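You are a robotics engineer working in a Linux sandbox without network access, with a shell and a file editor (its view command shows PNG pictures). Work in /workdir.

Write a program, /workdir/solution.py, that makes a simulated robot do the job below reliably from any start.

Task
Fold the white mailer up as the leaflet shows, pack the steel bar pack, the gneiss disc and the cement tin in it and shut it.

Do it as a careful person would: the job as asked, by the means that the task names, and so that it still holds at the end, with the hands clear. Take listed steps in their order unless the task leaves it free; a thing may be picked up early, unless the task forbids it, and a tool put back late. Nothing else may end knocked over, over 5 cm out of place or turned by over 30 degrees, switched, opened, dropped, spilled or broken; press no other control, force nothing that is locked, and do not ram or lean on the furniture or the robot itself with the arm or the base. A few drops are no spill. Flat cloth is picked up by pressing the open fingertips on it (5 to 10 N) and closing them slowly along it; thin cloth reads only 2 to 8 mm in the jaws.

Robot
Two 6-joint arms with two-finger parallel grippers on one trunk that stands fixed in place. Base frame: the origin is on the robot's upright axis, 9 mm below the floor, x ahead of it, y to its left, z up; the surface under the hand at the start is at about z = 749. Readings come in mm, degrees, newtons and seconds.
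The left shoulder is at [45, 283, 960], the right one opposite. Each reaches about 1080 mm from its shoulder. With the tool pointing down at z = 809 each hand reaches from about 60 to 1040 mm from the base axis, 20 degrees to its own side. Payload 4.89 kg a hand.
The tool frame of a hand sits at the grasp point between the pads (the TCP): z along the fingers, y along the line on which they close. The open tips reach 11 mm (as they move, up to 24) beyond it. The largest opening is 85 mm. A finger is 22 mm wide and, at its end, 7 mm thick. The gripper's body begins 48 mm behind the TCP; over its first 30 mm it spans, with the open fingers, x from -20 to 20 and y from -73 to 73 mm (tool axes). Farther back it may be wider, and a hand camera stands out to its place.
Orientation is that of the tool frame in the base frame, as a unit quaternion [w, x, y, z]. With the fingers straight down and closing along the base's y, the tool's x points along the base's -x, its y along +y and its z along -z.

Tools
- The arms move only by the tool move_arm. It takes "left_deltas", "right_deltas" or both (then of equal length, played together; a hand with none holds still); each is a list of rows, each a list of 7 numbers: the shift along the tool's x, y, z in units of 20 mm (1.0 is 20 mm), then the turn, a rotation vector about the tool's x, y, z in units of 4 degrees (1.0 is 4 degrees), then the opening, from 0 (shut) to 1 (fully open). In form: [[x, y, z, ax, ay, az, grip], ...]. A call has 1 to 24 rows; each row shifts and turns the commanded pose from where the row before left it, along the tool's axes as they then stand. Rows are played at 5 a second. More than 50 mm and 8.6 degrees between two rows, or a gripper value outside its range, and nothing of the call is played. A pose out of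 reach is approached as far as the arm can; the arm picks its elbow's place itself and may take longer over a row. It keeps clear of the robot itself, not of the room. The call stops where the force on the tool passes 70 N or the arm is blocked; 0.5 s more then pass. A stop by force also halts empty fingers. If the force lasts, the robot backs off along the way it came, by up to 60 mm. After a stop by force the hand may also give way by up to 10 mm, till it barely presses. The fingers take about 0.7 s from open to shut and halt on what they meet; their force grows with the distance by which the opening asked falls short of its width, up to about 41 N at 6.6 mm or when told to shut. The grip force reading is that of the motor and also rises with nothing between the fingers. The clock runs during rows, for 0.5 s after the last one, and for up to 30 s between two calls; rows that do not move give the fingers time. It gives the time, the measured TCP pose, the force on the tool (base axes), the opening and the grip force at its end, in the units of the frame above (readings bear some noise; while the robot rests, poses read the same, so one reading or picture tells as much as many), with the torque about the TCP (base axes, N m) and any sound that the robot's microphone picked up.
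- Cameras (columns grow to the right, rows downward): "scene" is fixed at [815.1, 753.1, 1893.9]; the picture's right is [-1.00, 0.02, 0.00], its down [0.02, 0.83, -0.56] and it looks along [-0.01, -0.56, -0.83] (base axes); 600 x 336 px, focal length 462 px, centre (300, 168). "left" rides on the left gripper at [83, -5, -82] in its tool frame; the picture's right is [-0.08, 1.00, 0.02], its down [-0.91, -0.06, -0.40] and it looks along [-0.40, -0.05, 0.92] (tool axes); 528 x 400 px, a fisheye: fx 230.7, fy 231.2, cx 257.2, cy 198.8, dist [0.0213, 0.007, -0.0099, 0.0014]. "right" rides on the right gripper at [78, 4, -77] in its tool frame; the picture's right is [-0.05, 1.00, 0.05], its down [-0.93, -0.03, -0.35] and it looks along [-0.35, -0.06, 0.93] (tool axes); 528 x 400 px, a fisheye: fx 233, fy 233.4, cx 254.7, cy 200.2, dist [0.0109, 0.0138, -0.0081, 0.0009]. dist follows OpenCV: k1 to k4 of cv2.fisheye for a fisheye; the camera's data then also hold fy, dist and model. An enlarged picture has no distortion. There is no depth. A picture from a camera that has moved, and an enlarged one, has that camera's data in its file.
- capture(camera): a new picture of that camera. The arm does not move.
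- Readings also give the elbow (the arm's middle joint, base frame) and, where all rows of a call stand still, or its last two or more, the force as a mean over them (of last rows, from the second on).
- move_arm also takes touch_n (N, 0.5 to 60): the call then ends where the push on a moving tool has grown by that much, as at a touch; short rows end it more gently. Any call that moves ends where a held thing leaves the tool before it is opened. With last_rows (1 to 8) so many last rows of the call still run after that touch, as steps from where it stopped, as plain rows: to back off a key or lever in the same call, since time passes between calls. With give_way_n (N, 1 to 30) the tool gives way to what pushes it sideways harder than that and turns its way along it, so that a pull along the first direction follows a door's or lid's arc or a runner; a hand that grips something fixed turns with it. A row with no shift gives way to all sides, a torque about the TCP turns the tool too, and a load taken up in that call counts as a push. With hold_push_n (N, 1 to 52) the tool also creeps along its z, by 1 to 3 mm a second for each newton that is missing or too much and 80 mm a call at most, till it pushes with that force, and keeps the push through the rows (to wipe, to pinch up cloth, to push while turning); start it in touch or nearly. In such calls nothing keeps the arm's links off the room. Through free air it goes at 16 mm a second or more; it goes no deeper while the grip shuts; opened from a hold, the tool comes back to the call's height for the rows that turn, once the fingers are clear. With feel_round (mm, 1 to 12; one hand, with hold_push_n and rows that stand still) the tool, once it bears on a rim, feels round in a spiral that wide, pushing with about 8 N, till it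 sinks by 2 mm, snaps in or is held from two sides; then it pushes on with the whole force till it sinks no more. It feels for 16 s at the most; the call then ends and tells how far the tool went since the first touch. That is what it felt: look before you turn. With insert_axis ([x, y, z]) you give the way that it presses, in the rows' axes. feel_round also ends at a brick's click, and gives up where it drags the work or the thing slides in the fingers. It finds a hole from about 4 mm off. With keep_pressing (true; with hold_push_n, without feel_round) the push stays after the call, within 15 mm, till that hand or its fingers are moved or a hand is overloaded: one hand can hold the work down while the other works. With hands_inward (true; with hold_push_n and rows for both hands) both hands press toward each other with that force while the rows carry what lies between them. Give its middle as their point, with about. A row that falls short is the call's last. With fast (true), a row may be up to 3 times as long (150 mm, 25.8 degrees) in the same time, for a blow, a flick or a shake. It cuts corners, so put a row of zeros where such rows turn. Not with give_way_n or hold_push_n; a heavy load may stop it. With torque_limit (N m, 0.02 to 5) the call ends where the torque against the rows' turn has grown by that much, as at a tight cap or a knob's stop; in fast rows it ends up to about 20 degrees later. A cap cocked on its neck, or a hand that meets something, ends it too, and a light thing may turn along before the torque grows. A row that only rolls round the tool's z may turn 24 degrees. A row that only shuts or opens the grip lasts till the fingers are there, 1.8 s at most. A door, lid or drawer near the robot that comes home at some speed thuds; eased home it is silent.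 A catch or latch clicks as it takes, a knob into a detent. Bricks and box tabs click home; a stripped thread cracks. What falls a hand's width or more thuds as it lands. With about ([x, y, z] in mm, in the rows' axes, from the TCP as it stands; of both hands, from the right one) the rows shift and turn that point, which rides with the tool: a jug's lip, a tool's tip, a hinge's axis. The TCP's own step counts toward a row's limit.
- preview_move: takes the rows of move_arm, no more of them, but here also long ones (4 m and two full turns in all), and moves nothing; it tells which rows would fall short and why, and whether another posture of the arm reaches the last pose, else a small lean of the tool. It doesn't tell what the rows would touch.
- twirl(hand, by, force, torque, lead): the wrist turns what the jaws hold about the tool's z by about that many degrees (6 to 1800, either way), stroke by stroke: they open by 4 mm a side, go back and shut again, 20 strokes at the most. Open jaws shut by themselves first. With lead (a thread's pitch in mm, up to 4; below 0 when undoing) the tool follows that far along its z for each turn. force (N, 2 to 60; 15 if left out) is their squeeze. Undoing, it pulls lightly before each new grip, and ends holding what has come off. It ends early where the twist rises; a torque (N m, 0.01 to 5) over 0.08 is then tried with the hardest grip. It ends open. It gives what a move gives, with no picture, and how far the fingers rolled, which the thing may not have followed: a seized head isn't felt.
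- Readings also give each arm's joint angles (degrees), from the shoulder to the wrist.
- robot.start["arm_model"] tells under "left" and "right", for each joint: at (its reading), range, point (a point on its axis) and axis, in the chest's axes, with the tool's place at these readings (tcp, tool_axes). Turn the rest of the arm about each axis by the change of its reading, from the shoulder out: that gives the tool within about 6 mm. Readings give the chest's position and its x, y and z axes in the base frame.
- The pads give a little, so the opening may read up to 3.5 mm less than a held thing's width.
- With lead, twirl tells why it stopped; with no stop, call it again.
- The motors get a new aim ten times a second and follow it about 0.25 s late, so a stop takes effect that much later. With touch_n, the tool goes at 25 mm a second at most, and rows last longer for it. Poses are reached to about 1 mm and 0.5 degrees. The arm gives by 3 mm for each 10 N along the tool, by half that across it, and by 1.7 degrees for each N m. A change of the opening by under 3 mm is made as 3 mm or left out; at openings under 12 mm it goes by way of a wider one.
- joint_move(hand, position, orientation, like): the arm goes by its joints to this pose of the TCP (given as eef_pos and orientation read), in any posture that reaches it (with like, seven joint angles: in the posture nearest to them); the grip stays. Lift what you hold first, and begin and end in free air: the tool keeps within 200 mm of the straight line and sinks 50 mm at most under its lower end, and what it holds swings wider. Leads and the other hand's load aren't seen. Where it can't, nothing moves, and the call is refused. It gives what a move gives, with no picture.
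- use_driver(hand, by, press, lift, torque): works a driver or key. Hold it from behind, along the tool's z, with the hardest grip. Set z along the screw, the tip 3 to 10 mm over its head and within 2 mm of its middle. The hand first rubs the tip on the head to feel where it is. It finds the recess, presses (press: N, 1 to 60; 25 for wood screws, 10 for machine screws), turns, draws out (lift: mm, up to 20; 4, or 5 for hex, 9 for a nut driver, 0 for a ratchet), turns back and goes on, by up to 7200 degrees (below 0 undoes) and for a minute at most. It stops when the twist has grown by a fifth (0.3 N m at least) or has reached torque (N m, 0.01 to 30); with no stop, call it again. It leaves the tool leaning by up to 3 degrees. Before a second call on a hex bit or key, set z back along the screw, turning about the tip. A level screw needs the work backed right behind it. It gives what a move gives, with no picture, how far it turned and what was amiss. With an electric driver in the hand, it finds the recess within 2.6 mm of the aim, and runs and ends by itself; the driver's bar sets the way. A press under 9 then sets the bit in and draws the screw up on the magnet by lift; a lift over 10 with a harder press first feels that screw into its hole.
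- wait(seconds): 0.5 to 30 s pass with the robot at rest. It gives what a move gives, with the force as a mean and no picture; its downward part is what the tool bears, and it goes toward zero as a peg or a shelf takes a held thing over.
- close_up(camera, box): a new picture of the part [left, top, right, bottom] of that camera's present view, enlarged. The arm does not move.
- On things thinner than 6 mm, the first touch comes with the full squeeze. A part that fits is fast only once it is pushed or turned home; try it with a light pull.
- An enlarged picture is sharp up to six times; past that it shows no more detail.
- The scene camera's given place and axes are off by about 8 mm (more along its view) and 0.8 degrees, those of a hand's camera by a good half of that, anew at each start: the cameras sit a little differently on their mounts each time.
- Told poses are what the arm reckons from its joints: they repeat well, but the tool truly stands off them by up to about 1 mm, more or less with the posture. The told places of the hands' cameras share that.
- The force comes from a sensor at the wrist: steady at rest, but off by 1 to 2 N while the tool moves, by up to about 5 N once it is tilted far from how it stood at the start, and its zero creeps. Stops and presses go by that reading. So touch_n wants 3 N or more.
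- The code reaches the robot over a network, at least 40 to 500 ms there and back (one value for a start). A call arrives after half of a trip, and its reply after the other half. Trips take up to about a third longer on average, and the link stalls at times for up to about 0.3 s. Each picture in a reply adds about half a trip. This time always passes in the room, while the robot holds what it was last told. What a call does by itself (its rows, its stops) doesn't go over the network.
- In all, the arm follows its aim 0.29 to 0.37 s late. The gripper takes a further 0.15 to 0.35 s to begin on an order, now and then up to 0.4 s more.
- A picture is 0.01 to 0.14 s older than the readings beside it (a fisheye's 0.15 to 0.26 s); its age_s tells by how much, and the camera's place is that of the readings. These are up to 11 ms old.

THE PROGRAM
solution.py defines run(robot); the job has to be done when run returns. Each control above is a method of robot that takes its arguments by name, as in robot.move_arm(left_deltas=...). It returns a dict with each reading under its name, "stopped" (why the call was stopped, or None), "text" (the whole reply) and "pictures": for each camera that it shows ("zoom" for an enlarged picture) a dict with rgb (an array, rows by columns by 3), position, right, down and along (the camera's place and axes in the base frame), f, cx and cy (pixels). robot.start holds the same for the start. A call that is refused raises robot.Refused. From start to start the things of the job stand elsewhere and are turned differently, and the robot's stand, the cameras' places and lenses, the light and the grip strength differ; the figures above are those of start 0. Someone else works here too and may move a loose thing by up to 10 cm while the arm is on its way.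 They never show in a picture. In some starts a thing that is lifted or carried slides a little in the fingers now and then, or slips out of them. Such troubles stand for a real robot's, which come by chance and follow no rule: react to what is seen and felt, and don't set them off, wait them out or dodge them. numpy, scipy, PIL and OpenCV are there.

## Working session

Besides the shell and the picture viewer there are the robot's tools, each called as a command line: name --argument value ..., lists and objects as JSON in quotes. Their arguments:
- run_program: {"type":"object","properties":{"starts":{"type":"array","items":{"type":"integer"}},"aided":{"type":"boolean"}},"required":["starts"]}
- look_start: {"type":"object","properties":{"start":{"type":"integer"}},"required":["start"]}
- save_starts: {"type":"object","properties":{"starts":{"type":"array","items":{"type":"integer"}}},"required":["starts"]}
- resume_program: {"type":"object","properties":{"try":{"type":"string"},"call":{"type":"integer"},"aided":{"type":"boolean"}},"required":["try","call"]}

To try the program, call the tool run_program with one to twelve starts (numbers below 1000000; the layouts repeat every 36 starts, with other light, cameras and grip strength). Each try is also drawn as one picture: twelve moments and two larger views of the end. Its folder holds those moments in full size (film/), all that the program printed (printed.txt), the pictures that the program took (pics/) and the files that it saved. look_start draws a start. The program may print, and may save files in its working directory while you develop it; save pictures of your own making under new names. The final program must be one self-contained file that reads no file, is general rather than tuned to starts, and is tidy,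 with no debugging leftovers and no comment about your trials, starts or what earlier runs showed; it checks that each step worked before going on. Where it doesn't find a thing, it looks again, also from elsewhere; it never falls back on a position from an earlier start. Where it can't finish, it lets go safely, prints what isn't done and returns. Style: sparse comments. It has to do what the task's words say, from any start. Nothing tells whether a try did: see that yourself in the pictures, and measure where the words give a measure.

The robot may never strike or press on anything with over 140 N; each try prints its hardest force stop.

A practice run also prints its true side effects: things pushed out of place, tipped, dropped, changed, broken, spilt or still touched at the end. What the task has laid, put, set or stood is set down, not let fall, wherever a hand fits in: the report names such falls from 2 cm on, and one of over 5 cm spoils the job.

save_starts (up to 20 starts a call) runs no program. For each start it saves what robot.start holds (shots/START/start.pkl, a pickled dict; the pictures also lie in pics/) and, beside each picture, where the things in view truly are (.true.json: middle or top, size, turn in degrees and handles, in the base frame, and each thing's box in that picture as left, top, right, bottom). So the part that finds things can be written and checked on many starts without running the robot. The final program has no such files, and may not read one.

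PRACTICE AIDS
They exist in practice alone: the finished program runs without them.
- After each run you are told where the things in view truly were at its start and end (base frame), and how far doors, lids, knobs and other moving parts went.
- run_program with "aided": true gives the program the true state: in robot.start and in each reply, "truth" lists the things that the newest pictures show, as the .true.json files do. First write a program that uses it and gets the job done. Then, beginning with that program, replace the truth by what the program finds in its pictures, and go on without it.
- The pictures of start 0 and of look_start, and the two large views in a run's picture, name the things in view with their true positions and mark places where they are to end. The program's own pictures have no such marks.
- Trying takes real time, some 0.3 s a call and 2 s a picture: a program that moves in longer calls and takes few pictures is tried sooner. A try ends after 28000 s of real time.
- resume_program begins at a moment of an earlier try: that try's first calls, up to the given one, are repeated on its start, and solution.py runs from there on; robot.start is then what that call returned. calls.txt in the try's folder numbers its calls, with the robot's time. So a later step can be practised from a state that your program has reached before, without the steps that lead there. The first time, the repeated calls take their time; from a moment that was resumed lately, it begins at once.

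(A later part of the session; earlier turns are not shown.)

```bash
cd /workdir && cat src/38_slide.py src/40_job.py src/dev.py src/play.py src/exp_full.py lg.sh ev.sh build.sh
```

```text
# ---------------------------------------------------------------- sliding the flat blank

# The inner corners on the blank's right, each as two edges: a point and the outward normal.
NOOKS = {
    "wing": [((115, 121.2), (0.069, 0.998)), ((110, 136), (0.573, -0.819))],
    "front": [((156.3, -80), (1, 0)), ((160, -63), (0, -1))],
    "back": [((156.3, 80), (1, 0)), ((160, 63), (0, 1))],
    "flap": [((86.5, 260), (1, 0)), ((118, 229.3), (0.329, 0.944))],
}
# A hold is such a corner on either side, or a made-up one on top of the blank.
HOLDS = {(name, s): np.array(edges) * (s, 1) for name, edges in NOOKS.items() for s in HAND}
HOLDS |= {("top", a): vec([(106, 0), (0.7, 0.7)], [(106, 0), (0.7, -0.7)]) @ turn(Z, -a)[:2, :2] + (BLANK_MIDDLE[:2], (0, 0))
          for a in range(0, 360, 45)}
ON_TOP = [(("top", a), ("top", a + 180)) for a in range(0, 180, 45)]
IN_NOOKS = [(("wing", 1), ("wing", -1))] + [(("front", s), (other, -s)) for other in ("wing", "flap", "back") for s in HAND]
FINGERTIP = np.stack(np.meshgrid(np.linspace(-11, 11, 23), np.linspace(-PAD, PAD, 15), (0, -1.5, -3)), -1).reshape(-1, 3)


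def seat(side, blank, hold, gap=0):
    """The pose with the shut fingers standing in a hold, a gap from both its edges; None if out of reach."""
    points, normals = np.moveaxis(HOLDS[hold], 1, 0)
    edges, height = (points * normals).sum(1), CARD * (hold[0] == "top")
    out = blank[:3, :2] @ np.linalg.solve(normals, (1, 1))
    for pose in leanings(side, apply(blank, (*np.linalg.solve(normals, edges + 12), 0))):
        tip = (FINGERTIP + tip_length(0) * Z) @ (blank[:3, :3].T @ pose[:3, :3]).T
        foot = tip[tip[:, 2] <= tip[:, 2].min() + CARD, :2]
        pose[:3, 3] = apply(blank, (*np.linalg.solve(normals, edges - (foot @ normals.T).min(0)), height - tip[:, 2].min()))
        if joint_room(side, np.array([pose, frame(7 * out) @ pose @ frame(-130 * Z)])).min() > 3:
            return frame(gap * out) @ pose
    return None


def apart(first, second):
    """How far the mailer's sides move from one frame to the other."""
    return np.linalg.norm(apply(first - second, [(-150, 0, 0), (150, 0, 0)]), axis=1).max()


def route_between(start, goal):
    """The blank's frames on its way: it is slid to just behind the goal, turned there and slid on."""
    first = np.linalg.inv(goal) @ start
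    yaw = bearing(first[:3, 0])
    turning = BLANK_MIDDLE + min(abs(yaw), 35) * Y
    stations = np.array([[*apply(first, BLANK_MIDDLE), yaw], [*turning, yaw], [*turning, 0], [*BLANK_MIDDLE - 2 * Y, 0]])
    steps = [stations[:1]]
    for a, b in zip(stations, stations[1:]):
        steps.append(np.linspace(a, b, int(np.linalg.norm((b - a) * (1, 1, 1, 3)) / 15) + 2)[1:])
    return [goal @ flat_frame(*step) @ frame(-BLANK_MIDDLE) for step in np.concatenate(steps)]


def choose_holds(route, pairs, table):
    """A hold for each hand, such that both can go farthest along the route, and how far that is."""
    def possible(blank, holds):
        right, left = poses = [seat(side, blank, holds[side]) for side in HAND]
        return all(pose is not None and table.bears(apply(pose, tip_length(0) * Z)) for pose in poses) and left[1, 3] - right[1, 3] > 110
    best = ({}, 0)
    for holds in [dict(zip(HAND, pair[::order])) for pair in pairs for order in (1, -1)]:
        count = next((i for i, blank in enumerate(route) if not possible(blank, holds)), len(route))
        if count > best[1]:
            best = (holds, count)
        if count == len(route):
            break
    return best


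def choose_push(blank, goal, pairs):
    """For a blank that only the left hand reaches: a hold from which to push it through its middle, and its way."""
    options = []
    for hold in dict.fromkeys(itertools.chain(*pairs)):
        pose = seat(-1, blank, hold)
        if pose is not None:
            way = unit((apply(blank, BLANK_MIDDLE) - apply(pose, tip_length(0) * Z)) * (1, 1, 0))
            route = [frame(distance * way) @ blank for distance in range(0, 91, 15)]
            if all(seat(-1, step, hold) is not None for step in route):
                options.append((way @ (apply(goal, BLANK_MIDDLE) - apply(blank, BLANK_MIDDLE)), {-1: hold}, route))
    if not options:
        raise Failed("the blank is out of reach")
    return max(options, key=lambda option: option[0])[1:]


# ---------------------------------------------------------------- the job

OVERHANG_Y = -80.0
LOOKOUTS = [{-1: ((-600, 170), -90), 1: ((-200, 300), -90)},
            {-1: ((-760, 130), -20), 1: ((-360, 170), -10)},
            {-1: ((-520, 130), -160), 1: ((-280, 250), 50)}]


class Job:
    def __init__(self, robot):
        self.robot, self.arms = robot, Arms(robot)
        self.mounts = {side: np.zeros(6) for side in HAND}
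        self.box = self.table = self.station = self.shift = None
        self.things = {}
        self.angles = dict.fromkeys(PANELS, 0.0)

    @property
    def flat(self):
        return self.angles["back"] < 20

    def at(self, *args, **kwargs):
        return self.box @ hand_pose(*args, **kwargs)

    def local(self, point):
        return apply(np.linalg.inv(self.box), point)

    def away_from(self, place):
        off = np.linalg.inv(place) @ self.box
        return max(abs(off[0, 3]) / 3, abs(off[1, 3]), abs(bearing(off[:3, 0])) * 2)

    def go(self, side, *path, **options):
        return self.arms.move({side: list(path)}, **options)

    def nudged(self, side, *shift):
        return self.arms.shifted(side, self.box[:3, :3] @ vec(*shift))

    def aside(self, side):
        return self.at((side * 220, -70, 170), (side * 15, 0))

    def view(self, reading, side):
        return View(reading["pictures"][HAND[side]], side, self.mounts[side], self.arms.pose(side), self.arms.width(side))

    def look(self, *sides):
        self.arms.come_to_rest()
        return [self.view(self.robot.capture(camera=HAND[side]), side) for side in sides or HAND]

    # ------------------------------------------------------------ looking round

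    def lookout(self, side, number=0, shift=(0, 0)):
        spot, camera = LOOKOUTS[number][side]
        tip, home = apply(self.table.frame, (*np.add(spot, shift), 290)), vec(500, -side * 200, self.box[2, 3] + 290)
        camera += bearing(self.table.frame[:3, 0])
        return first_in_reach(side, (pose for point in np.linspace(tip, home, 8) for pose in leanings(side, point, camera)))

    def look_round(self, shift=(0, 0)):
        views = []
        for number in reversed(range(len(LOOKOUTS))):
            self.travel({side: self.lookout(side, number, shift) for side in HAND}, 0)
            views += self.look()
        return views

    def find_blank(self, views, around, reach):
        blank = search_outline(views, around, reach, range(0, 360, 4))
        return blank if max(settle([view], blank, OUTLINE, (20, 8, 4))[1] for view in views) > 0.5 else None

    def survey(self):
        """Finds the blank, the table and the things, feels the table's height and calibrates the cameras."""
        views, around = [self.view(self.robot.start, side) for side in HAND], flat_frame(680, 200, 745, 0)
        for x in (600, 700, None):
            self.box = self.find_blank(views, around, 450)
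            if self.box is not None:
                break
            if x is None:
                raise Failed("the flat mailer was not found")
            self.arms.move({side: [hand_pose((x, 100 - side * 200, 1050), (-15, 0), 180)] for side in HAND}, opening=0)
            views = self.look()
        self.box = calibrate(views, self.box, 8)
        self.table = Table(views, self.box)
        views += self.look_round()
        self.map_table(views, 8)
        self.box[2, 3] = self.feel_table()
        self.arms.low = self.box[2, 3] + 85
        self.map_table(views, 0.3)
        self.choose_places()

    def map_table(self, views, height_spread):
        self.box = calibrate(views, self.box, height_spread)
        self.table = Table(views, self.box)
        self.table.refine_edge(views, self.box)
        self.things = {}
        for name in TINTS:
            self.seek(name, views)

    def others(self, name):
        return [thing for thing in self.things.values() if thing.name != name]

    def seek(self, name, views):
        """Finds a thing anywhere on the table, from more places if these views do not show it."""
        for shift in ((-70, 60), (90, -50), None):
            thing = find_thing(name, views, self.table.cells[:135], self.others(name), self.box if self.flat else None)
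            if thing:
                self.things[name] = thing
                return thing
            if shift:
                views = self.look_round(shift)
        raise Failed(f"the {name} was not found")

    def feel_table(self):
        cells = grid(self.table.frame, (-300, -59), (60, 400), 20).reshape(-1, 3)
        room = np.minimum.reduce([off_blank(self.box, cells)] + [np.linalg.norm(cells - t.middle, axis=1) - 40 for t in self.things.values()])
        spot = cells[np.argmax(np.minimum(room, 90) - np.linalg.norm(self.table.local(cells) - (-200, 150, 0), axis=1) / 10)]
        self.go(1, first_in_reach(1, leanings(1, spot + 30 * Z)))
        if not self.go(1, self.arms.shifted(1, -55 * Z), speed=12, touch_n=5):
            raise Failed("the table was not felt where it was seen")
        height = self.arms.tip(1)[2]
        self.go(1, self.lookout(1))
        return height

    # ------------------------------------------------------------ making room and placing the blank

    def choose_places(self):
        """Picks near places for the two stages of the work where the arms have good room."""
        stations = np.arange(-800, -149, 5.0)
        room = blank_room(np.array([self.table.frame @ frame((u, -OVERHANG_Y, 0)) for u in stations]))
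        way = abs(stations - self.table.local(apply(self.box, BLANK_MIDDLE))[0])
        self.station = stations[np.argmax(np.minimum(ndimage.minimum_filter1d(room, 9), 15) - way / 500)]
        shifts = np.array([flat_frame(x, y + SIDE_X * sin(yaw), 0, yaw) for x in np.arange(-100, min(101, -170 - self.station), 10)
                           for y in range(0, 121, 10) for yaw in range(0, 36, 5)])
        way = np.linalg.norm(shifts[:, :3, 3], axis=1) + 100 * shifts[:, 1, 0]
        self.shift = shifts[np.argmax(np.minimum(tray_room(self.work_place() @ shifts), 15) - way / 50)]

    def work_place(self):
        """On the table's edge, which the front wall overhangs."""
        return self.table.frame @ frame((self.station, -OVERHANG_Y, 0))

    def tray_place(self):
        return self.work_place() @ self.shift

    def hand_for(self, room, preferred):
        return max(HAND, key=lambda side: min(room(side, self.work_place()), 12) + (side == preferred))

    def clearance(self, points):
        """How far the points are from where the mailer and the hands will pass."""
        x, y, _ = np.moveaxis(apply(np.linalg.inv(self.tray_place()), points), -1, 0)
        around_tray = np.maximum(abs(x) - 180, y - 240)
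        if not self.flat:
            return around_tray
        zones, goal = [around_tray, np.maximum(abs(x) - 300, y - 100)], self.work_place()
        x, y, _ = np.moveaxis(apply(np.linalg.inv(goal), points) * (self.hand_for(back_room, 1), 1, 1), -1, 0)
        zones += [np.maximum(abs(x) - 280, y - 170), np.maximum(abs(x - 60) - 240, y - np.where(x > 60, 390, 340))]
        return np.minimum.reduce(zones + [off_blank(blank, points) - min(2 * i, 25) for i, blank in enumerate(route_between(self.box, goal))])

    def free_spots(self, thing):
        """Where a thing may wait, the nearest places first."""
        cells, room = self.table.cells[::4, ::4].reshape(-1, 3), self.table.room[::4, ::4].ravel()
        u, v, _ = self.table.local(cells).T
        free = (room > 85) & (u < -55) & (u > 55 - self.table.length) & (v > 55) & (self.clearance(cells) > 50)
        for other in self.others(thing.name):
            free &= np.linalg.norm(cells - other.middle, axis=1) > 105
        return cells[free][np.argsort(np.linalg.norm(cells[free] - thing.middle, axis=1))]

    def make_room(self):
        for _ in range(8):
            in_the_way = [thing for thing in self.things.values() if self.clearance(thing.middle) < thing.width / 2 + 8]
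            if not in_the_way:
                return
            self.park(max(in_the_way, key=lambda thing: self.table.local(thing.middle)[1]).name)
        raise Failed("the things could not be moved out of the blank's way")

    def find_box(self, views):
        """Brings the flat blank's frame up to date. Returns how far it has moved."""
        before = self.box
        self.box, agreed = settle(views, before, OUTLINE)
        if agreed < 0.75:
            found = settle(views, search_outline(views, before, 150, range(-45, 46, 3), 4.0), OUTLINE)
            self.box, agreed = max((self.box, agreed), found, key=lambda fit: fit[1])
        log("   box agreed", round(agreed, 2))
        if agreed < 0.5:
            raise Failed("the mailer was lost from sight")
        return apart(self.box, before)

    def slide(self, holds, route):
        """Sets the shut fingers down in these holds and takes the blank along the route. Tells whether it followed."""
        arms, level = self.arms, dict.fromkeys(holds, 0)

        def seats(blanks, gap, height):
            return {s: [frame((height + level[s]) * Z) @ seat(s, blank, holds[s], gap) for blank in blanks] for s in holds}
        above = seats(route[:1], 7, 8)
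        arms.move({s: [path[0] @ frame(-110 * Z)] for s, path in above.items()}, opening=0)
        if self.find_box(self.look()) > 3:
            return None
        arms.move(above)
        arms.move(seats(route[:1], 7, -2), speed=15, rest=2)
        level = {s: arms.pose(s)[2, 3] - above[s][0][2, 3] + 8 for s in holds}
        self.trace("down")
        stuck = False
        if max(level.values()) < 2.2:
            level = {s: level[s] + np.clip((arms.force(s)[2] - 7) / 4, 0, 1.5) for s in holds}
            s = min(holds)
            paths, stuck = seats(route, *((7, -4) if holds[s][0] == "top" else (1, -2.5))), True
            with contextlib.suppress(Failed):
                stuck = arms.move(paths, speed=25, touch_n=25)
            self.box = route[np.argmin([np.linalg.norm((pose - arms.pose(s))[:3, 3]) for pose in paths[s]])]
            self.trace("slid")
            arms.move({s: [arms.shifted(s, 7 * Z)] for s in holds}, speed=25)
        arms.move({s: [arms.aim[s] @ frame(-130 * Z)] for s in holds})
        allowed = max(apart(route[0], self.box) / 2, 10)
        return bool(self.find_box(self.look()) < allowed and not stuck)

    def study_blank(self):
        """Looks at the blank and the table's edge from close by, and calibrates the cameras on it anew."""
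        views = []
        for x, y, lean, camera in ((150, 130, -16, 35), (170, 50, -6, -90)):
            poses = {s: [self.at((s * x, y, 170), (s * 3, lean), 90 - s * (90 - camera + (40 if s < 0 < camera else 0)))] for s in HAND}
            self.arms.move(poses, opening=0)
            views += self.look()
        self.find_box(views[2:])
        self.box = calibrate(views, self.box, 0.1)
        self.table.refine_edge(views, self.box)

    def place_blank(self):
        """Drags the blank by pressing on it or, if the pads slip on the card, pushes it by its nooks."""
        pairs, spare, followed = ON_TOP, IN_NOOKS, False
        for _ in range(25):
            if self.away_from(self.work_place()) < 15:
                for name in TINTS:
                    if not self.ready_for_packing(self.things[name], self.things[name].place):
                        self.park(name)
                self.study_blank()
                self.trace("studied")
                if self.away_from(self.work_place()) < 6:
                    return
            self.make_room()
            route = route_between(self.box, self.work_place())[:None if followed else 5]
            holds, count = choose_holds(route, pairs, self.table)
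            log("   holds", holds, count, len(route))
            followed = self.slide(*((holds, route[:count]) if count > min(3, len(route) - 1) else choose_push(self.box, self.work_place(), pairs)))
            log("   followed", followed)
            if followed is False:
                pairs, spare = spare, pairs
        raise Failed("the blank could not be brought to the table's edge")


import time, traceback
np.set_printoptions(precision=1,suppress=True,linewidth=220)
LOG=open('log.txt','w')
def log(*a): print(*a,file=LOG,flush=True)
class Spy:
    def __init__(s,robot):
        s.r=robot; s.start=robot.start; s.Refused=robot.Refused; s.T={}; s.n=0; s.see(robot.start); globals()['AIDED']=bool(s.T)
    def see(s,r):
        t=r.get('truth') or []
        if isinstance(t,dict): t=t['things']
        s.live=[k['name'].replace('white mailer ','') for k in t]
        s.T.update(zip(s.live,t))
    def __getattr__(s,n):
        def f(**k):
            r=getattr(s.r,n)(**k); s.n+=1; s.see(r)
            for l in r['text'].splitlines():
                if n in('move_arm','wait') and not l.startswith(('left_','right_','chest','clock')) and 'joints allow' not in l and 'stops so far' not in l: log('      >>',s.n,'touch' if 'as was asked' in l else l[:220])
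            return r
        return f
    def box(s):
        m=s.T['white mailer']; o=vec(*m['centre'][:2],m['foot_top_z'][0]); yaw=m['yaw']
        return flat_frame(*o,yaw)
    def angles(s):
        return ' '.join('%s=%.0f'%(''.join(w[0] for w in n.split()),s.T[n]['now']) for n in sorted(s.live) if abs(s.T[n].get('now',0))>=1 and (not ONLY or any(o in n for o in ONLY)))
def zoombox(cam,p,hw):
    d=p-cam['position']; z=d@cam['along']; u=cam['cx']+cam['f']*(d@cam['right'])/z; v=cam['cy']+cam['f']*(d@cam['down'])/z; w=cam['f']*hw/z
    return [max(0,int(u-w*1.78)),max(0,int(v-w)),min(600,int(u+w*1.78)),min(336,int(v+w))]
def trace(self,tag,pic=0):
    a=self.arms; r=a.robot
    if pic and PICS:
        if not hasattr(self,'_cam'): self._cam=r.capture(camera='scene')['pictures']['scene']
        r.close_up(camera='scene',box=zoombox(self._cam,apply(self.box,(0,0,60)),150))
        if WATCH: r.capture(camera=WATCH)
    b=np.linalg.inv(self.box)@r.box() if AIDED else np.eye(4)
    log('%3d %5.1f %-10s'%(r.n,a.reading['clock'],tag),*['%s%s e%.0f w%.0f F%s'%(HAND[h][0],self.local(a.tip(h)).round().astype(int),np.linalg.norm((a.pose(h)-a.aim[h])[:3,3]),a.width(h),(self.box[:3,:3].T@a.force(h)).round().astype(int)) for h in(-1,1)],
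        'box',np.r_[b[:2,3],bearing(b[:3,0]),r.T['white mailer']['tilt'] if AIDED else 0].round().astype(int),r.angles())
Job.trace=trace
def trace_thing(self,t):
    k=self.arms.robot.T.get(t.name)
    if k: log('   thing',t.name,'err',(t.middle[:2]-k['centre'][:2]),'size',vec(t.length,t.width),vec(*k['size']),'yaw err %.0f'%(wrap(2*(bearing(t.place[:3,0])-k['yaw']))/2) if t.name==PACK else '')
Job.trace_thing=trace_thing
WATCH=None
PICS=True
def true_thing(r,n,z):
    t=r.T[n]; return Thing(n,flat_frame(*t['centre'][:2],z,t['yaw']),*t['size'][:2])
_rows=Arms.rows
def rows(self,paths,speed):
    o=_rows(self,paths,speed)
    for s,p in o.items():
        m=joint_room(s,np.array(p)).min()
        if m<0: log('      !! room',HAND[s],round(m))
    return o
Arms.rows=rows
_ctr=Arms.come_to_rest
def ctr(self):
    old=dict(self.aim); _ctr(self)
    for h in HAND:
        d=np.linalg.inv(old[h])@self.pose(h); a=np.linalg.norm(Rotation.from_matrix(d[:3,:3]).as_rotvec(degrees=True))
        if np.linalg.norm(d[:3,3])>1.8 or a>.5: log('      ~~ drift',HAND[h],d[:3,3],'%.2f'%a)
Arms.come_to_rest=ctr
ONLY=()
import pickle, sys
LOOKS=open('looks.pkl','wb')
_look=Job.look
def look(self,*sides,tag=None):
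    V=_look(self,*sides); r=self.arms.robot; a=self.arms
    if AIDED: self._cam=r.capture(camera='scene')['pictures']['scene']
    tag=tag or sys._getframe(1).f_code.co_name
    pickle.dump(dict(tag=tag,n=r.n,box=self.box,T=dict(r.T),live=r.live,views=[({**v.lens,'rgb':cv2.imencode('.png',v.lens['rgb'])[1]},v.side,v.mount.copy(),a.pose(v.side),a.width(v.side)) for v in V]),LOOKS); LOOKS.flush()
    return V
Job.look=look
def save_state(self,tag):
    log('== state',tag,'call',self.arms.robot.n)
    pickle.dump(dict(box=self.box,mounts=self.mounts,table=self.table.__dict__,station=self.station,more=dict(shift=self.shift),things={n:t.__dict__ for n,t in self.things.items()},opening=self.arms.opening,aim=self.arms.aim,angles=getattr(self,'angles',{})),open(f'state_{tag}.pkl','wb'))
Job.save_state=save_state
def resumed(robot):
    import base64,zlib
    r=Spy(robot); j=Job(r); s=pickle.loads(zlib.decompress(base64.b64decode(STATE)))
    j.box,j.mounts,j.station=s['box'],s['mounts'],s['station']; j.angles.update(s['angles']); j.arms.low=j.box[2,3]+85
    j.table=Table.__new__(Table); j.table.__dict__.update(s['table']); t=j.table
    t.cells=grid(t.frame,(-t.length,0),(0,900),t.STEP); t.room=t.room.astype(float)*4
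    for n,d in s['things'].items():
        j.things[n]=Thing.__new__(Thing); j.things[n].__dict__.update(d)
    j.__dict__.update(s.get('more',{}))
    for h in HAND:
        if j.arms.width(h)<5: j.arms.opening[h]=0
    j._cam=r.capture(camera='scene')['pictures']['scene']; globals()['AIDED']=bool(r.T)
    return r,j
def play(j,first=0,last=99):
    r=j.arms.robot
    try:
        for k,(n,f) in list(enumerate(j.steps()))[first:last]:
            log('--',k,n); f(); j.save_state(k+1)
            if k==0:
                log('station',j.station,'shift',j.shift[:2,3],round(bearing(j.shift[:3,0])))
                if AIDED: log('z err %.1f'%(j.box[2,3]-r.box()[2,3]))
                for t in j.things.values(): j.trace_thing(t)
        j.trace('end',1); print('done')
    except Exception as e:
        log(traceback.format_exc()); j.trace('error',1); print('FAILED',n,e)
        if isinstance(e,Failed): j.back_off()
def play(j,first=0,last=99):
    r=j.arms.robot
    try:
        for k,(n,f) in list(enumerate(j.steps()))[first:last]:
            log('--',k,n); f(); j.save_state(k+1)
            if k==0:
                log('station',j.station,'shift',j.shift[:2,3],round(bearing(j.shift[:3,0])))
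                if AIDED: log('z err %.1f'%(j.box[2,3]-r.box()[2,3]))
                for t in j.things.values(): j.trace_thing(t)
        j.trace('end',1); print('done')
    except Exception as e:
        log(traceback.format_exc()); j.trace('error',1); print('FAILED',n,e)
        if isinstance(e,Failed): j.back_off()
def run(robot):
    play(Job(Spy(robot)))
#!/bin/bash
# ./lg.sh RUN_start [from-regex] : compact log
cd /workdir; sed -n "/${2:-.}/,\$p" runs/$1/log.txt | grep -v '^    [ ~^]*[~^]$\|Traceback\|File "solution.py", line [0-9]*, in \(run\|go\)' | sed 's/  */ /g; s/\[ /[/g' | cut -c1-${W:-200}
#!/bin/bash
# ./ev.sh RUN : events of all starts of a run
cd /workdir; grep -n '!!\|>>' runs/$1_start*/log.txt | grep -v 'touch$\|heard' | sed 's/runs.[0-9]*_start//; s/.log.txt//; s/  */ /g; s/approached as far as the arm can//; s/; the commanded pose is now the measured one//; s/the held thing left the tool/LEFT/' | cut -c1-170
#!/bin/bash
cd /workdir; cat src/[1-9]*.py > final.py; if [ "$1" = final ]; then cp final.py solution.py; else cat final.py src/dev.py src/state.py src/exp.py > solution.py; fi; python3 -m py_compile solution.py
```

```bash
cd /workdir && W=220 ./lg.sh 047_start2 '^-- 15'; echo; echo ======; W=220 ./lg.sh 047_start27 '^-- 15'; echo =====;  W=220 ./lg.sh 047_start12 '^-- 15'
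```

```text
-- 15 folding the flap
371 671.0 flap held l[-221 -68 170] e1 w0 F[0 0 0] r[41 60 214] e1 w3 F[1 0 0] box [-1 0 0 0] bw=90 liw=92 llw=95 low=90 lwt=87 riw=91 rlw=93 row=90 rwt=88
373 676.4 rim held l[-109 0 63] e0 w0 F[0 -6 19] r[40 60 214] e2 w3 F[1 0 0] box [-1 0 0 0] bw=90 fw=90 liw=92 llw=95 low=90 lwt=87 riw=91 rlw=93 rwt=88
374 679.9 flap l[-109 1 63] e1 w0 F[1 -2 19] r[41 29 186] e3 w3 F[3 -4 1] box [0 2 0 0] bw=90 fw=90 liw=92 llw=95 low=90 lwt=87 l=3 riw=91 rlw=93 rwt=88 tf=85
 fits 0.54 0.54 {'lid': 2, 'flap': 49}
385 697.4 inspected l[-219 -72 170] e1 w0 F[1 0 0] r[222 -68 170] e1 w0 F[0 0 0] box [0 1 1 0] fw=90 liw=92 llw=95 low=90 lwt=87 l=1 riw=91 rlw=93 row=90 rwt=88 tf=48
== state 16 call 385
-- 16 creasing the lid
387 705.0 rim held l[-108 0 63] e0 w0 F[1 -6 20] r[223 -69 170] e1 w0 F[0 0 0] box [0 1 1 0] bw=90 fw=90 liw=92 llw=95 low=90 lwt=87 l=1 rlw=93 row=90 rwt=88 tf=48
391 716.4 lid 84 l[-108 1 63] e0 w0 F[0 -5 20] r[16 -31 76] e1 w0 F[2 0 2] box [0 1 0 0] fw=90 liw=92 llw=95 low=90 lwt=87 l=84 riw=91 rlw=93 row=90 rwt=88 tf=48
 fits 0.74 0.74 {'lid': 51, 'flap': 51}
400 730.7 inspected l[-221 -70 170] e1 w0 F[0 0 0] r[221 -70 169] e1 w0 F[0 0 0] box [0 1 0 0] bw=91 fw=90 llw=95 low=90 lwt=87 l=50 rlw=93 row=90 rwt=88 tf=48
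== state 17 call 400
-- 17 shutting the lid
402 738.1 rim held l[-109 1 63] e0 w0 F[2 -6 21] r[221 -70 169] e1 w0 F[0 0 0] box [0 1 0 0] bw=91 fw=90 llw=95 low=90 lwt=87 l=50 rlw=93 row=90 rwt=88 tf=48
404 743.9 straddle l[-109 1 63] e0 w0 F[2 -6 21] r[16 -44 131] e2 w70 F[0 0 1] box [0 1 0 0] bw=91 fw=90 llw=95 low=90 lwt=87 l=50 rlw=93 row=90 rwt=88 tf=48
405 745.2 tuck 51 73 l[-109 1 63] e0 w0 F[1 -5 21] r[16 -36 116] e2 w70 F[-1 -2 1] box [0 1 0 0] bw=90 fw=90 llw=95 low=90 lwt=87 l=55 rlw=93 row=90 rwt=88 tf=62
406 746.6 tuck 52 95 l[-109 2 63] e1 w0 F[1 -3 20] r[16 -24 103] e2 w71 F[2 -3 2] box [0 3 1 0] bw=89 fw=90 llw=95 low=90 lwt=87 l=57 rlw=93 row=90 rwt=88 tf=83
407 748.0 tuck 53 116 l[-110 2 63] e2 w0 F[0 0 20] r[15 -10 96] e2 w73 F[2 -4 5] box [0 7 3 0] bw=86 fw=90 llw=95 low=90 lwt=87 l=63 rlw=93 row=90 rwt=88 tf=95
408 749.2 tuck 62 116 l[-109 2 63] e2 w0 F[-1 1 19] r[15 -13 88] e4 w72 F[3 -3 11] box [0 7 3 0] bw=87 fw=90 llw=95 low=90 lwt=87 l=66 rlw=93 row=90 rwt=88 tf=97
409 751.0 tuck 68 111 l[-109 2 63] e2 w0 F[0 1 19] r[15 -16 85] e7 w72 F[4 -2 18] box [0 7 3 0] bw=88 fw=89 llw=95 low=90 lwt=87 l=66 rlw=93 row=90 rwt=88 tf=96
 >> 410 stopped in row 2 (right hand): the held thing left the tool; the commanded pose is now the measured one
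410 752.4 over l[-109 2 63] e0 w0 F[0 -2 20] r[15 -25 88] e0 w70 F[0 -2 2] box [0 5 2 0] bw=90 fw=89 llw=95 low=90 lwt=87 l=66 rlw=93 row=90 rwt=88 tf=84
411 754.3 near l[-109 2 63] e0 w0 F[0 -1 20] r[15 -69 71] e2 w70 F[0 3 3] box [0 5 2 0] bw=91 fw=90 llw=95 low=90 lwt=87 l=86 rlw=93 row=90 rwt=88 tf=51
 >> 412 touch
412 755.9 home l[-109 2 63] e0 w0 F[0 -1 19] r[15 -69 69] e0 w70 F[0 1 2] box [0 5 2 0] bw=91 fw=91 llw=95 low=90 lwt=87 l=87 rlw=93 row=90 rwt=88 tf=43
 ~~ drift right [-1.8 0.3 -0.4] 0.58
 ~~ drift left [-1.2 -0.6 -0.7] 0.58
 fits 0.30 0.30 {'lid': 92, 'flap': 84}
 ~~ drift right [-0.1 0.3 3. ] 0.68
 ~~ drift left [-1.3 -1.1 0.6] 0.26
 fits 0.51 0.51 {'lid': 91, 'flap': 99}
427 780.9 inspected l[-282 111 289] e0 w0 F[0 -1 -1] r[129 192 287] e0 w0 F[0 0 0] box [1 0 0 0] bw=91 fw=91 llw=95 low=90 lwt=87 l=54 rlw=93 row=90 rwt=88 tf=43
== state 18 call 427
428 780.9 end l[-282 111 289] e0 w0 F[0 -1 -1] r[129 192 287] e0 w0 F[0 0 0] box [1 0 0 0] bw=91 fw=91 llw=95 low=90 lwt=87 l=54 rlw=93 row=90 rwt=88 tf=43

======
-- 15 folding the flap
387 673.5 flap held l[-220 -70 169] e0 w0 F[-1 -1 0] r[40 61 214] e1 w3 F[1 1 0] box [-1 -1 0 0] bw=90 liw=89 llw=95 low=90 lwt=90 riw=92 rlw=95 row=90 rwt=87
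389 678.8 rim held l[-107 -1 63] e0 w0 F[1 -6 21] r[40 61 214] e1 w3 F[1 1 0] box [-1 -1 0 0] bw=90 fw=90 liw=89 llw=95 low=90 lwt=90 riw=92 rlw=95 rwt=87
390 682.4 flap l[-108 1 63] e1 w0 F[0 -2 20] r[40 30 186] e2 w3 F[4 -1 3] box [-1 1 1 0] bw=90 fw=90 liw=89 llw=95 low=90 lwt=90 l=2 riw=92 rlw=95 rwt=87 tf=86
 fits 0.58 0.58 {'lid': 0, 'flap': 51}
401 699.8 inspected l[-221 -68 170] e0 w0 F[0 -1 0] r[219 -73 170] e1 w0 F[0 1 0] box [0 0 0 0] fw=90 liw=89 llw=95 low=90 lwt=90 riw=92 rlw=95 row=90 rwt=87 tf=49
== state 16 call 401
-- 16 creasing the lid
403 707.6 rim held l[-109 0 63] e0 w0 F[0 -5 20] r[219 -73 170] e0 w0 F[0 1 0] box [0 0 0 0] bw=90 fw=90 liw=89 llw=95 low=90 lwt=90 rlw=95 row=90 rwt=87 tf=49
407 718.2 lid 84 l[-109 1 63] e0 w0 F[1 -5 20] r[15 -31 77] e1 w0 F[0 2 2] box [0 0 -1 0] fw=90 liw=89 llw=95 low=90 lwt=90 l=83 riw=92 rlw=95 row=90 rwt=87 tf=49
 fits 0.76 0.76 {'lid': 51, 'flap': 51}
416 732.1 inspected l[-219 -73 170] e1 w0 F[0 0 0] r[221 -66 170] e1 w0 F[-1 1 0] box [0 0 0 0] bw=91 fw=90 llw=95 low=90 lwt=90 l=50 riw=92 rlw=95 row=90 rwt=87 tf=49
== state 17 call 416
-- 17 shutting the lid
418 739.6 rim held l[-108 0 63] e0 w0 F[1 -5 20] r[221 -67 170] e0 w0 F[-1 1 0] box [0 0 0 0] bw=91 fw=90 llw=95 low=90 lwt=90 l=50 riw=92 rlw=95 row=90 rwt=87 tf=49
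420 745.2 straddle l[-108 0 63] e0 w0 F[1 -5 20] r[14 -43 131] e1 w70 F[-1 0 0] box [0 0 0 0] bw=91 fw=90 llw=95 low=90 lwt=90 l=50 riw=92 rlw=95 row=90 rwt=87 tf=49
421 746.6 tuck 51 73 l[-108 0 63] e0 w0 F[1 -4 20] r[14 -36 117] e1 w71 F[-2 0 1] box [0 0 0 0] bw=90 fw=90 llw=95 low=90 lwt=90 l=56 riw=92 rlw=95 row=90 rwt=87 tf=59
422 748.0 tuck 52 95 l[-109 1 63] e1 w0 F[1 -2 19] r[15 -23 105] e1 w71 F[0 -3 2] box [0 2 1 0] bw=89 fw=90 llw=95 low=90 lwt=90 l=58 riw=92 rlw=95 row=90 rwt=87 tf=81
423 749.3 tuck 53 116 l[-110 2 63] e2 w0 F[0 0 18] r[14 -10 97] e2 w72 F[2 -4 4] box [-1 9 4 0] bw=87 fw=90 llw=95 low=90 lwt=90 l=63 riw=92 rlw=95 row=90 rwt=87 tf=89
424 750.5 tuck 62 116 l[-110 3 63] e3 w0 F[1 1 21] r[15 -13 85] e1 w72 F[1 -3 3] box [-1 10 4 0] bw=87 fw=90 llw=95 low=90 lwt=90 l=70 riw=92 rlw=95 row=90 rwt=87 tf=89
 >> 425 stopped in row 2 (right hand): the held thing left the tool; the commanded pose is now the measured one
425 752.1 tuck 68 111 l[-110 3 63] e0 w0 F[1 1 21] r[15 -19 77] e0 w71 F[0 -2 2] box [-1 10 4 0] bw=88 fw=90 llw=95 low=90 lwt=90 l=75 riw=92 rlw=95 row=90 rwt=87 tf=84
426 753.2 over l[-110 3 63] e0 w0 F[1 0 22] r[15 -34 74] e1 w71 F[-1 2 2] box [-1 10 4 0] bw=91 fw=90 llw=95 low=90 lwt=90 l=82 riw=92 rlw=95 row=90 rwt=87 tf=51
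427 755.0 near l[-110 3 63] e0 w0 F[1 0 21] r[15 -68 70] e2 w71 F[0 4 4] box [-1 10 4 0] bw=91 fw=90 llw=95 low=90 lwt=90 l=86 riw=92 rlw=95 row=90 rwt=87 tf=47
 >> 428 touch
428 756.5 home l[-110 2 63] e0 w0 F[1 0 21] r[15 -69 69] e0 w70 F[-1 0 3] box [-1 9 4 0] bw=91 fw=91 llw=95 low=90 lwt=90 l=87 riw=92 rlw=95 row=90 rwt=87 tf=41
 ~~ drift right [-1.6 -0.1 1.3] 0.72
 fits 0.36 0.37 {'lid': 91, 'flap': 85}
438 773.5 inspected l[-225 -65 170] e0 w0 F[0 -1 0] r[214 -94 169] e0 w0 F[0 1 -1] box [0 -1 0 0] bw=91 fw=91 llw=95 low=90 lwt=90 l=54 rlw=95 row=90 rwt=87 tf=41
== state 18 call 438
439 773.5 end l[-225 -65 170] e0 w0 F[0 -1 0] r[214 -94 169] e0 w0 F[0 1 -1] box [0 -1 0 0] bw=91 fw=91 llw=95 low=90 lwt=90 l=54 rlw=95 row=90 rwt=87 tf=41
=====
-- 15 folding the flap
352 632.7 flap held l[-220 -67 170] e1 w0 F[0 1 0] r[41 62 214] e1 w3 F[0 -1 1] box [0 0 0 0] bw=90 liw=94 llw=95 low=90 lwt=85 riw=89 rlw=96 row=90 rwt=90
354 638.0 rim held l[-109 0 63] e0 w0 F[1 -5 20] r[40 61 214] e0 w3 F[-1 0 2] box [0 0 0 0] bw=90 fw=90 liw=94 llw=95 low=90 lwt=85 riw=89 rlw=96 rwt=90
355 641.5 flap l[-109 1 63] e1 w0 F[1 -1 19] r[41 30 186] e2 w3 F[0 -4 6] box [1 3 1 0] bw=90 fw=90 liw=94 llw=95 low=90 lwt=85 l=2 riw=89 rlw=96 rwt=90 tf=85
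 fits 0.55 0.55 {'lid': 0, 'flap': 51}
366 659.9 inspected l[-220 -69 170] e2 w0 F[0 0 0] r[220 -70 169] e1 w0 F[0 0 1] box [0 1 0 0] fw=90 liw=94 llw=95 low=90 lwt=85 l=1 riw=89 rlw=96 row=90 rwt=90 tf=48
== state 16 call 366
-- 16 creasing the lid
368 667.1 rim held l[-109 1 62] e0 w0 F[1 -5 20] r[220 -70 170] e1 w0 F[0 0 1] box [0 1 0 0] bw=90 fw=90 liw=94 llw=95 low=90 lwt=85 l=1 rlw=96 row=90 rwt=90 tf=48
372 677.5 lid 84 l[-109 1 62] e0 w0 F[1 -4 20] r[15 -31 76] e0 w0 F[-1 1 3] box [0 1 0 0] fw=90 liw=94 llw=95 low=90 lwt=85 l=84 riw=89 rlw=96 row=90 rwt=90 tf=48
 fits 0.76 0.76 {'lid': 51, 'flap': 48}
381 691.3 inspected l[-220 -71 170] e1 w0 F[0 0 -1] r[219 -68 169] e2 w0 F[0 1 1] box [0 1 0 0] bw=91 fw=90 liw=94 llw=95 low=90 lwt=85 l=50 rlw=96 row=90 rwt=90 tf=48
== state 17 call 381
-- 17 shutting the lid
383 698.7 rim held l[-109 1 63] e0 w0 F[1 -5 20] r[219 -68 170] e1 w0 F[0 0 1] box [0 1 0 0] bw=91 fw=90 liw=94 llw=95 low=90 lwt=85 l=50 rlw=96 row=90 rwt=90 tf=48
385 704.5 straddle l[-109 1 63] e0 w0 F[1 -5 20] r[15 -43 132] e1 w70 F[0 1 -1] box [0 1 0 0] bw=91 fw=90 liw=94 llw=95 low=90 lwt=85 l=50 rlw=96 row=90 rwt=90 tf=48
386 705.8 tuck 51 73 l[-109 1 63] e0 w0 F[1 -5 20] r[14 -35 116] e1 w70 F[0 -2 1] box [0 1 0 0] bw=90 fw=90 liw=94 llw=95 low=90 lwt=85 l=52 rlw=96 row=90 rwt=90 tf=69
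387 707.9 tuck 52 95 l[-109 1 63] e0 w0 F[0 -4 20] r[15 -22 106] e1 w72 F[1 -4 4] box [0 1 0 0] bw=87 fw=90 liw=94 llw=95 low=90 lwt=85 l=57 rlw=96 row=90 rwt=90 tf=86
388 709.2 tuck 53 116 l[-109 1 63] e0 w0 F[0 -4 20] r[14 -10 96] e2 w72 F[1 -5 3] box [0 1 0 0] bw=87 fw=90 liw=94 llw=95 low=90 lwt=85 l=59 rlw=96 row=90 rwt=90 tf=109
389 710.4 tuck 62 116 l[-109 1 63] e0 w0 F[1 -4 20] r[15 -13 85] e1 w72 F[-1 -4 3] box [0 1 0 0] bw=87 fw=90 liw=94 llw=95 low=90 lwt=85 l=66 rlw=96 row=90 rwt=90 tf=110
390 711.5 tuck 68 111 l[-109 1 63] e0 w0 F[1 -4 19] r[14 -18 79] e1 w72 F[3 -2 3] box [0 1 0 0] bw=88 fw=90 liw=94 llw=95 low=90 lwt=85 l=70 rlw=96 row=90 rwt=90 tf=106
 >> 391 stopped in row 2 (right hand): the held thing left the tool; the commanded pose is now the measured one
391 712.5 over l[-109 1 63] e0 w0 F[0 -4 19] r[14 -36 74] e0 w70 F[0 0 2] box [0 1 0 0] bw=90 fw=90 liw=94 llw=95 low=90 lwt=85 l=82 rlw=96 row=90 rwt=90 tf=96
392 714.2 near l[-109 1 63] e0 w0 F[1 -4 20] r[15 -70 69] e1 w70 F[0 3 2] box [0 1 0 0] bw=91 fw=89 liw=94 llw=95 low=90 lwt=85 l=87 rlw=96 row=90 rwt=90 tf=93
 >> 393 touch
393 716.4 home l[-109 1 63] e0 w0 F[1 -4 19] r[15 -73 62] e0 w69 F[0 -1 2] box [0 1 0 0] bw=91 fw=89 liw=94 llw=95 low=90 lwt=85 l=91 rlw=96 row=90 rwt=90 tf=89
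 fits 0.64 0.64 {'lid': 90, 'flap': 84}
403 733.5 inspected l[-219 -73 171] e1 w0 F[-1 1 -1] r[221 -68 170] e2 w0 F[0 0 0] box [0 0 1 0] bw=91 fw=89 liw=94 llw=95 low=90 lwt=85 l=91 riw=89 rlw=96 row=90 rwt=90
== state 18 call 403
404 733.5 end l[-219 -73 171] e1 w0 F[-1 1 -1] r[221 -68 170] e2 w0 F[0 0 0] box [0 0 1 0] bw=91 fw=89 liw=94 llw=95 low=90 lwt=85 l=91 riw=89 rlw=96 row=90 rwt=90
```

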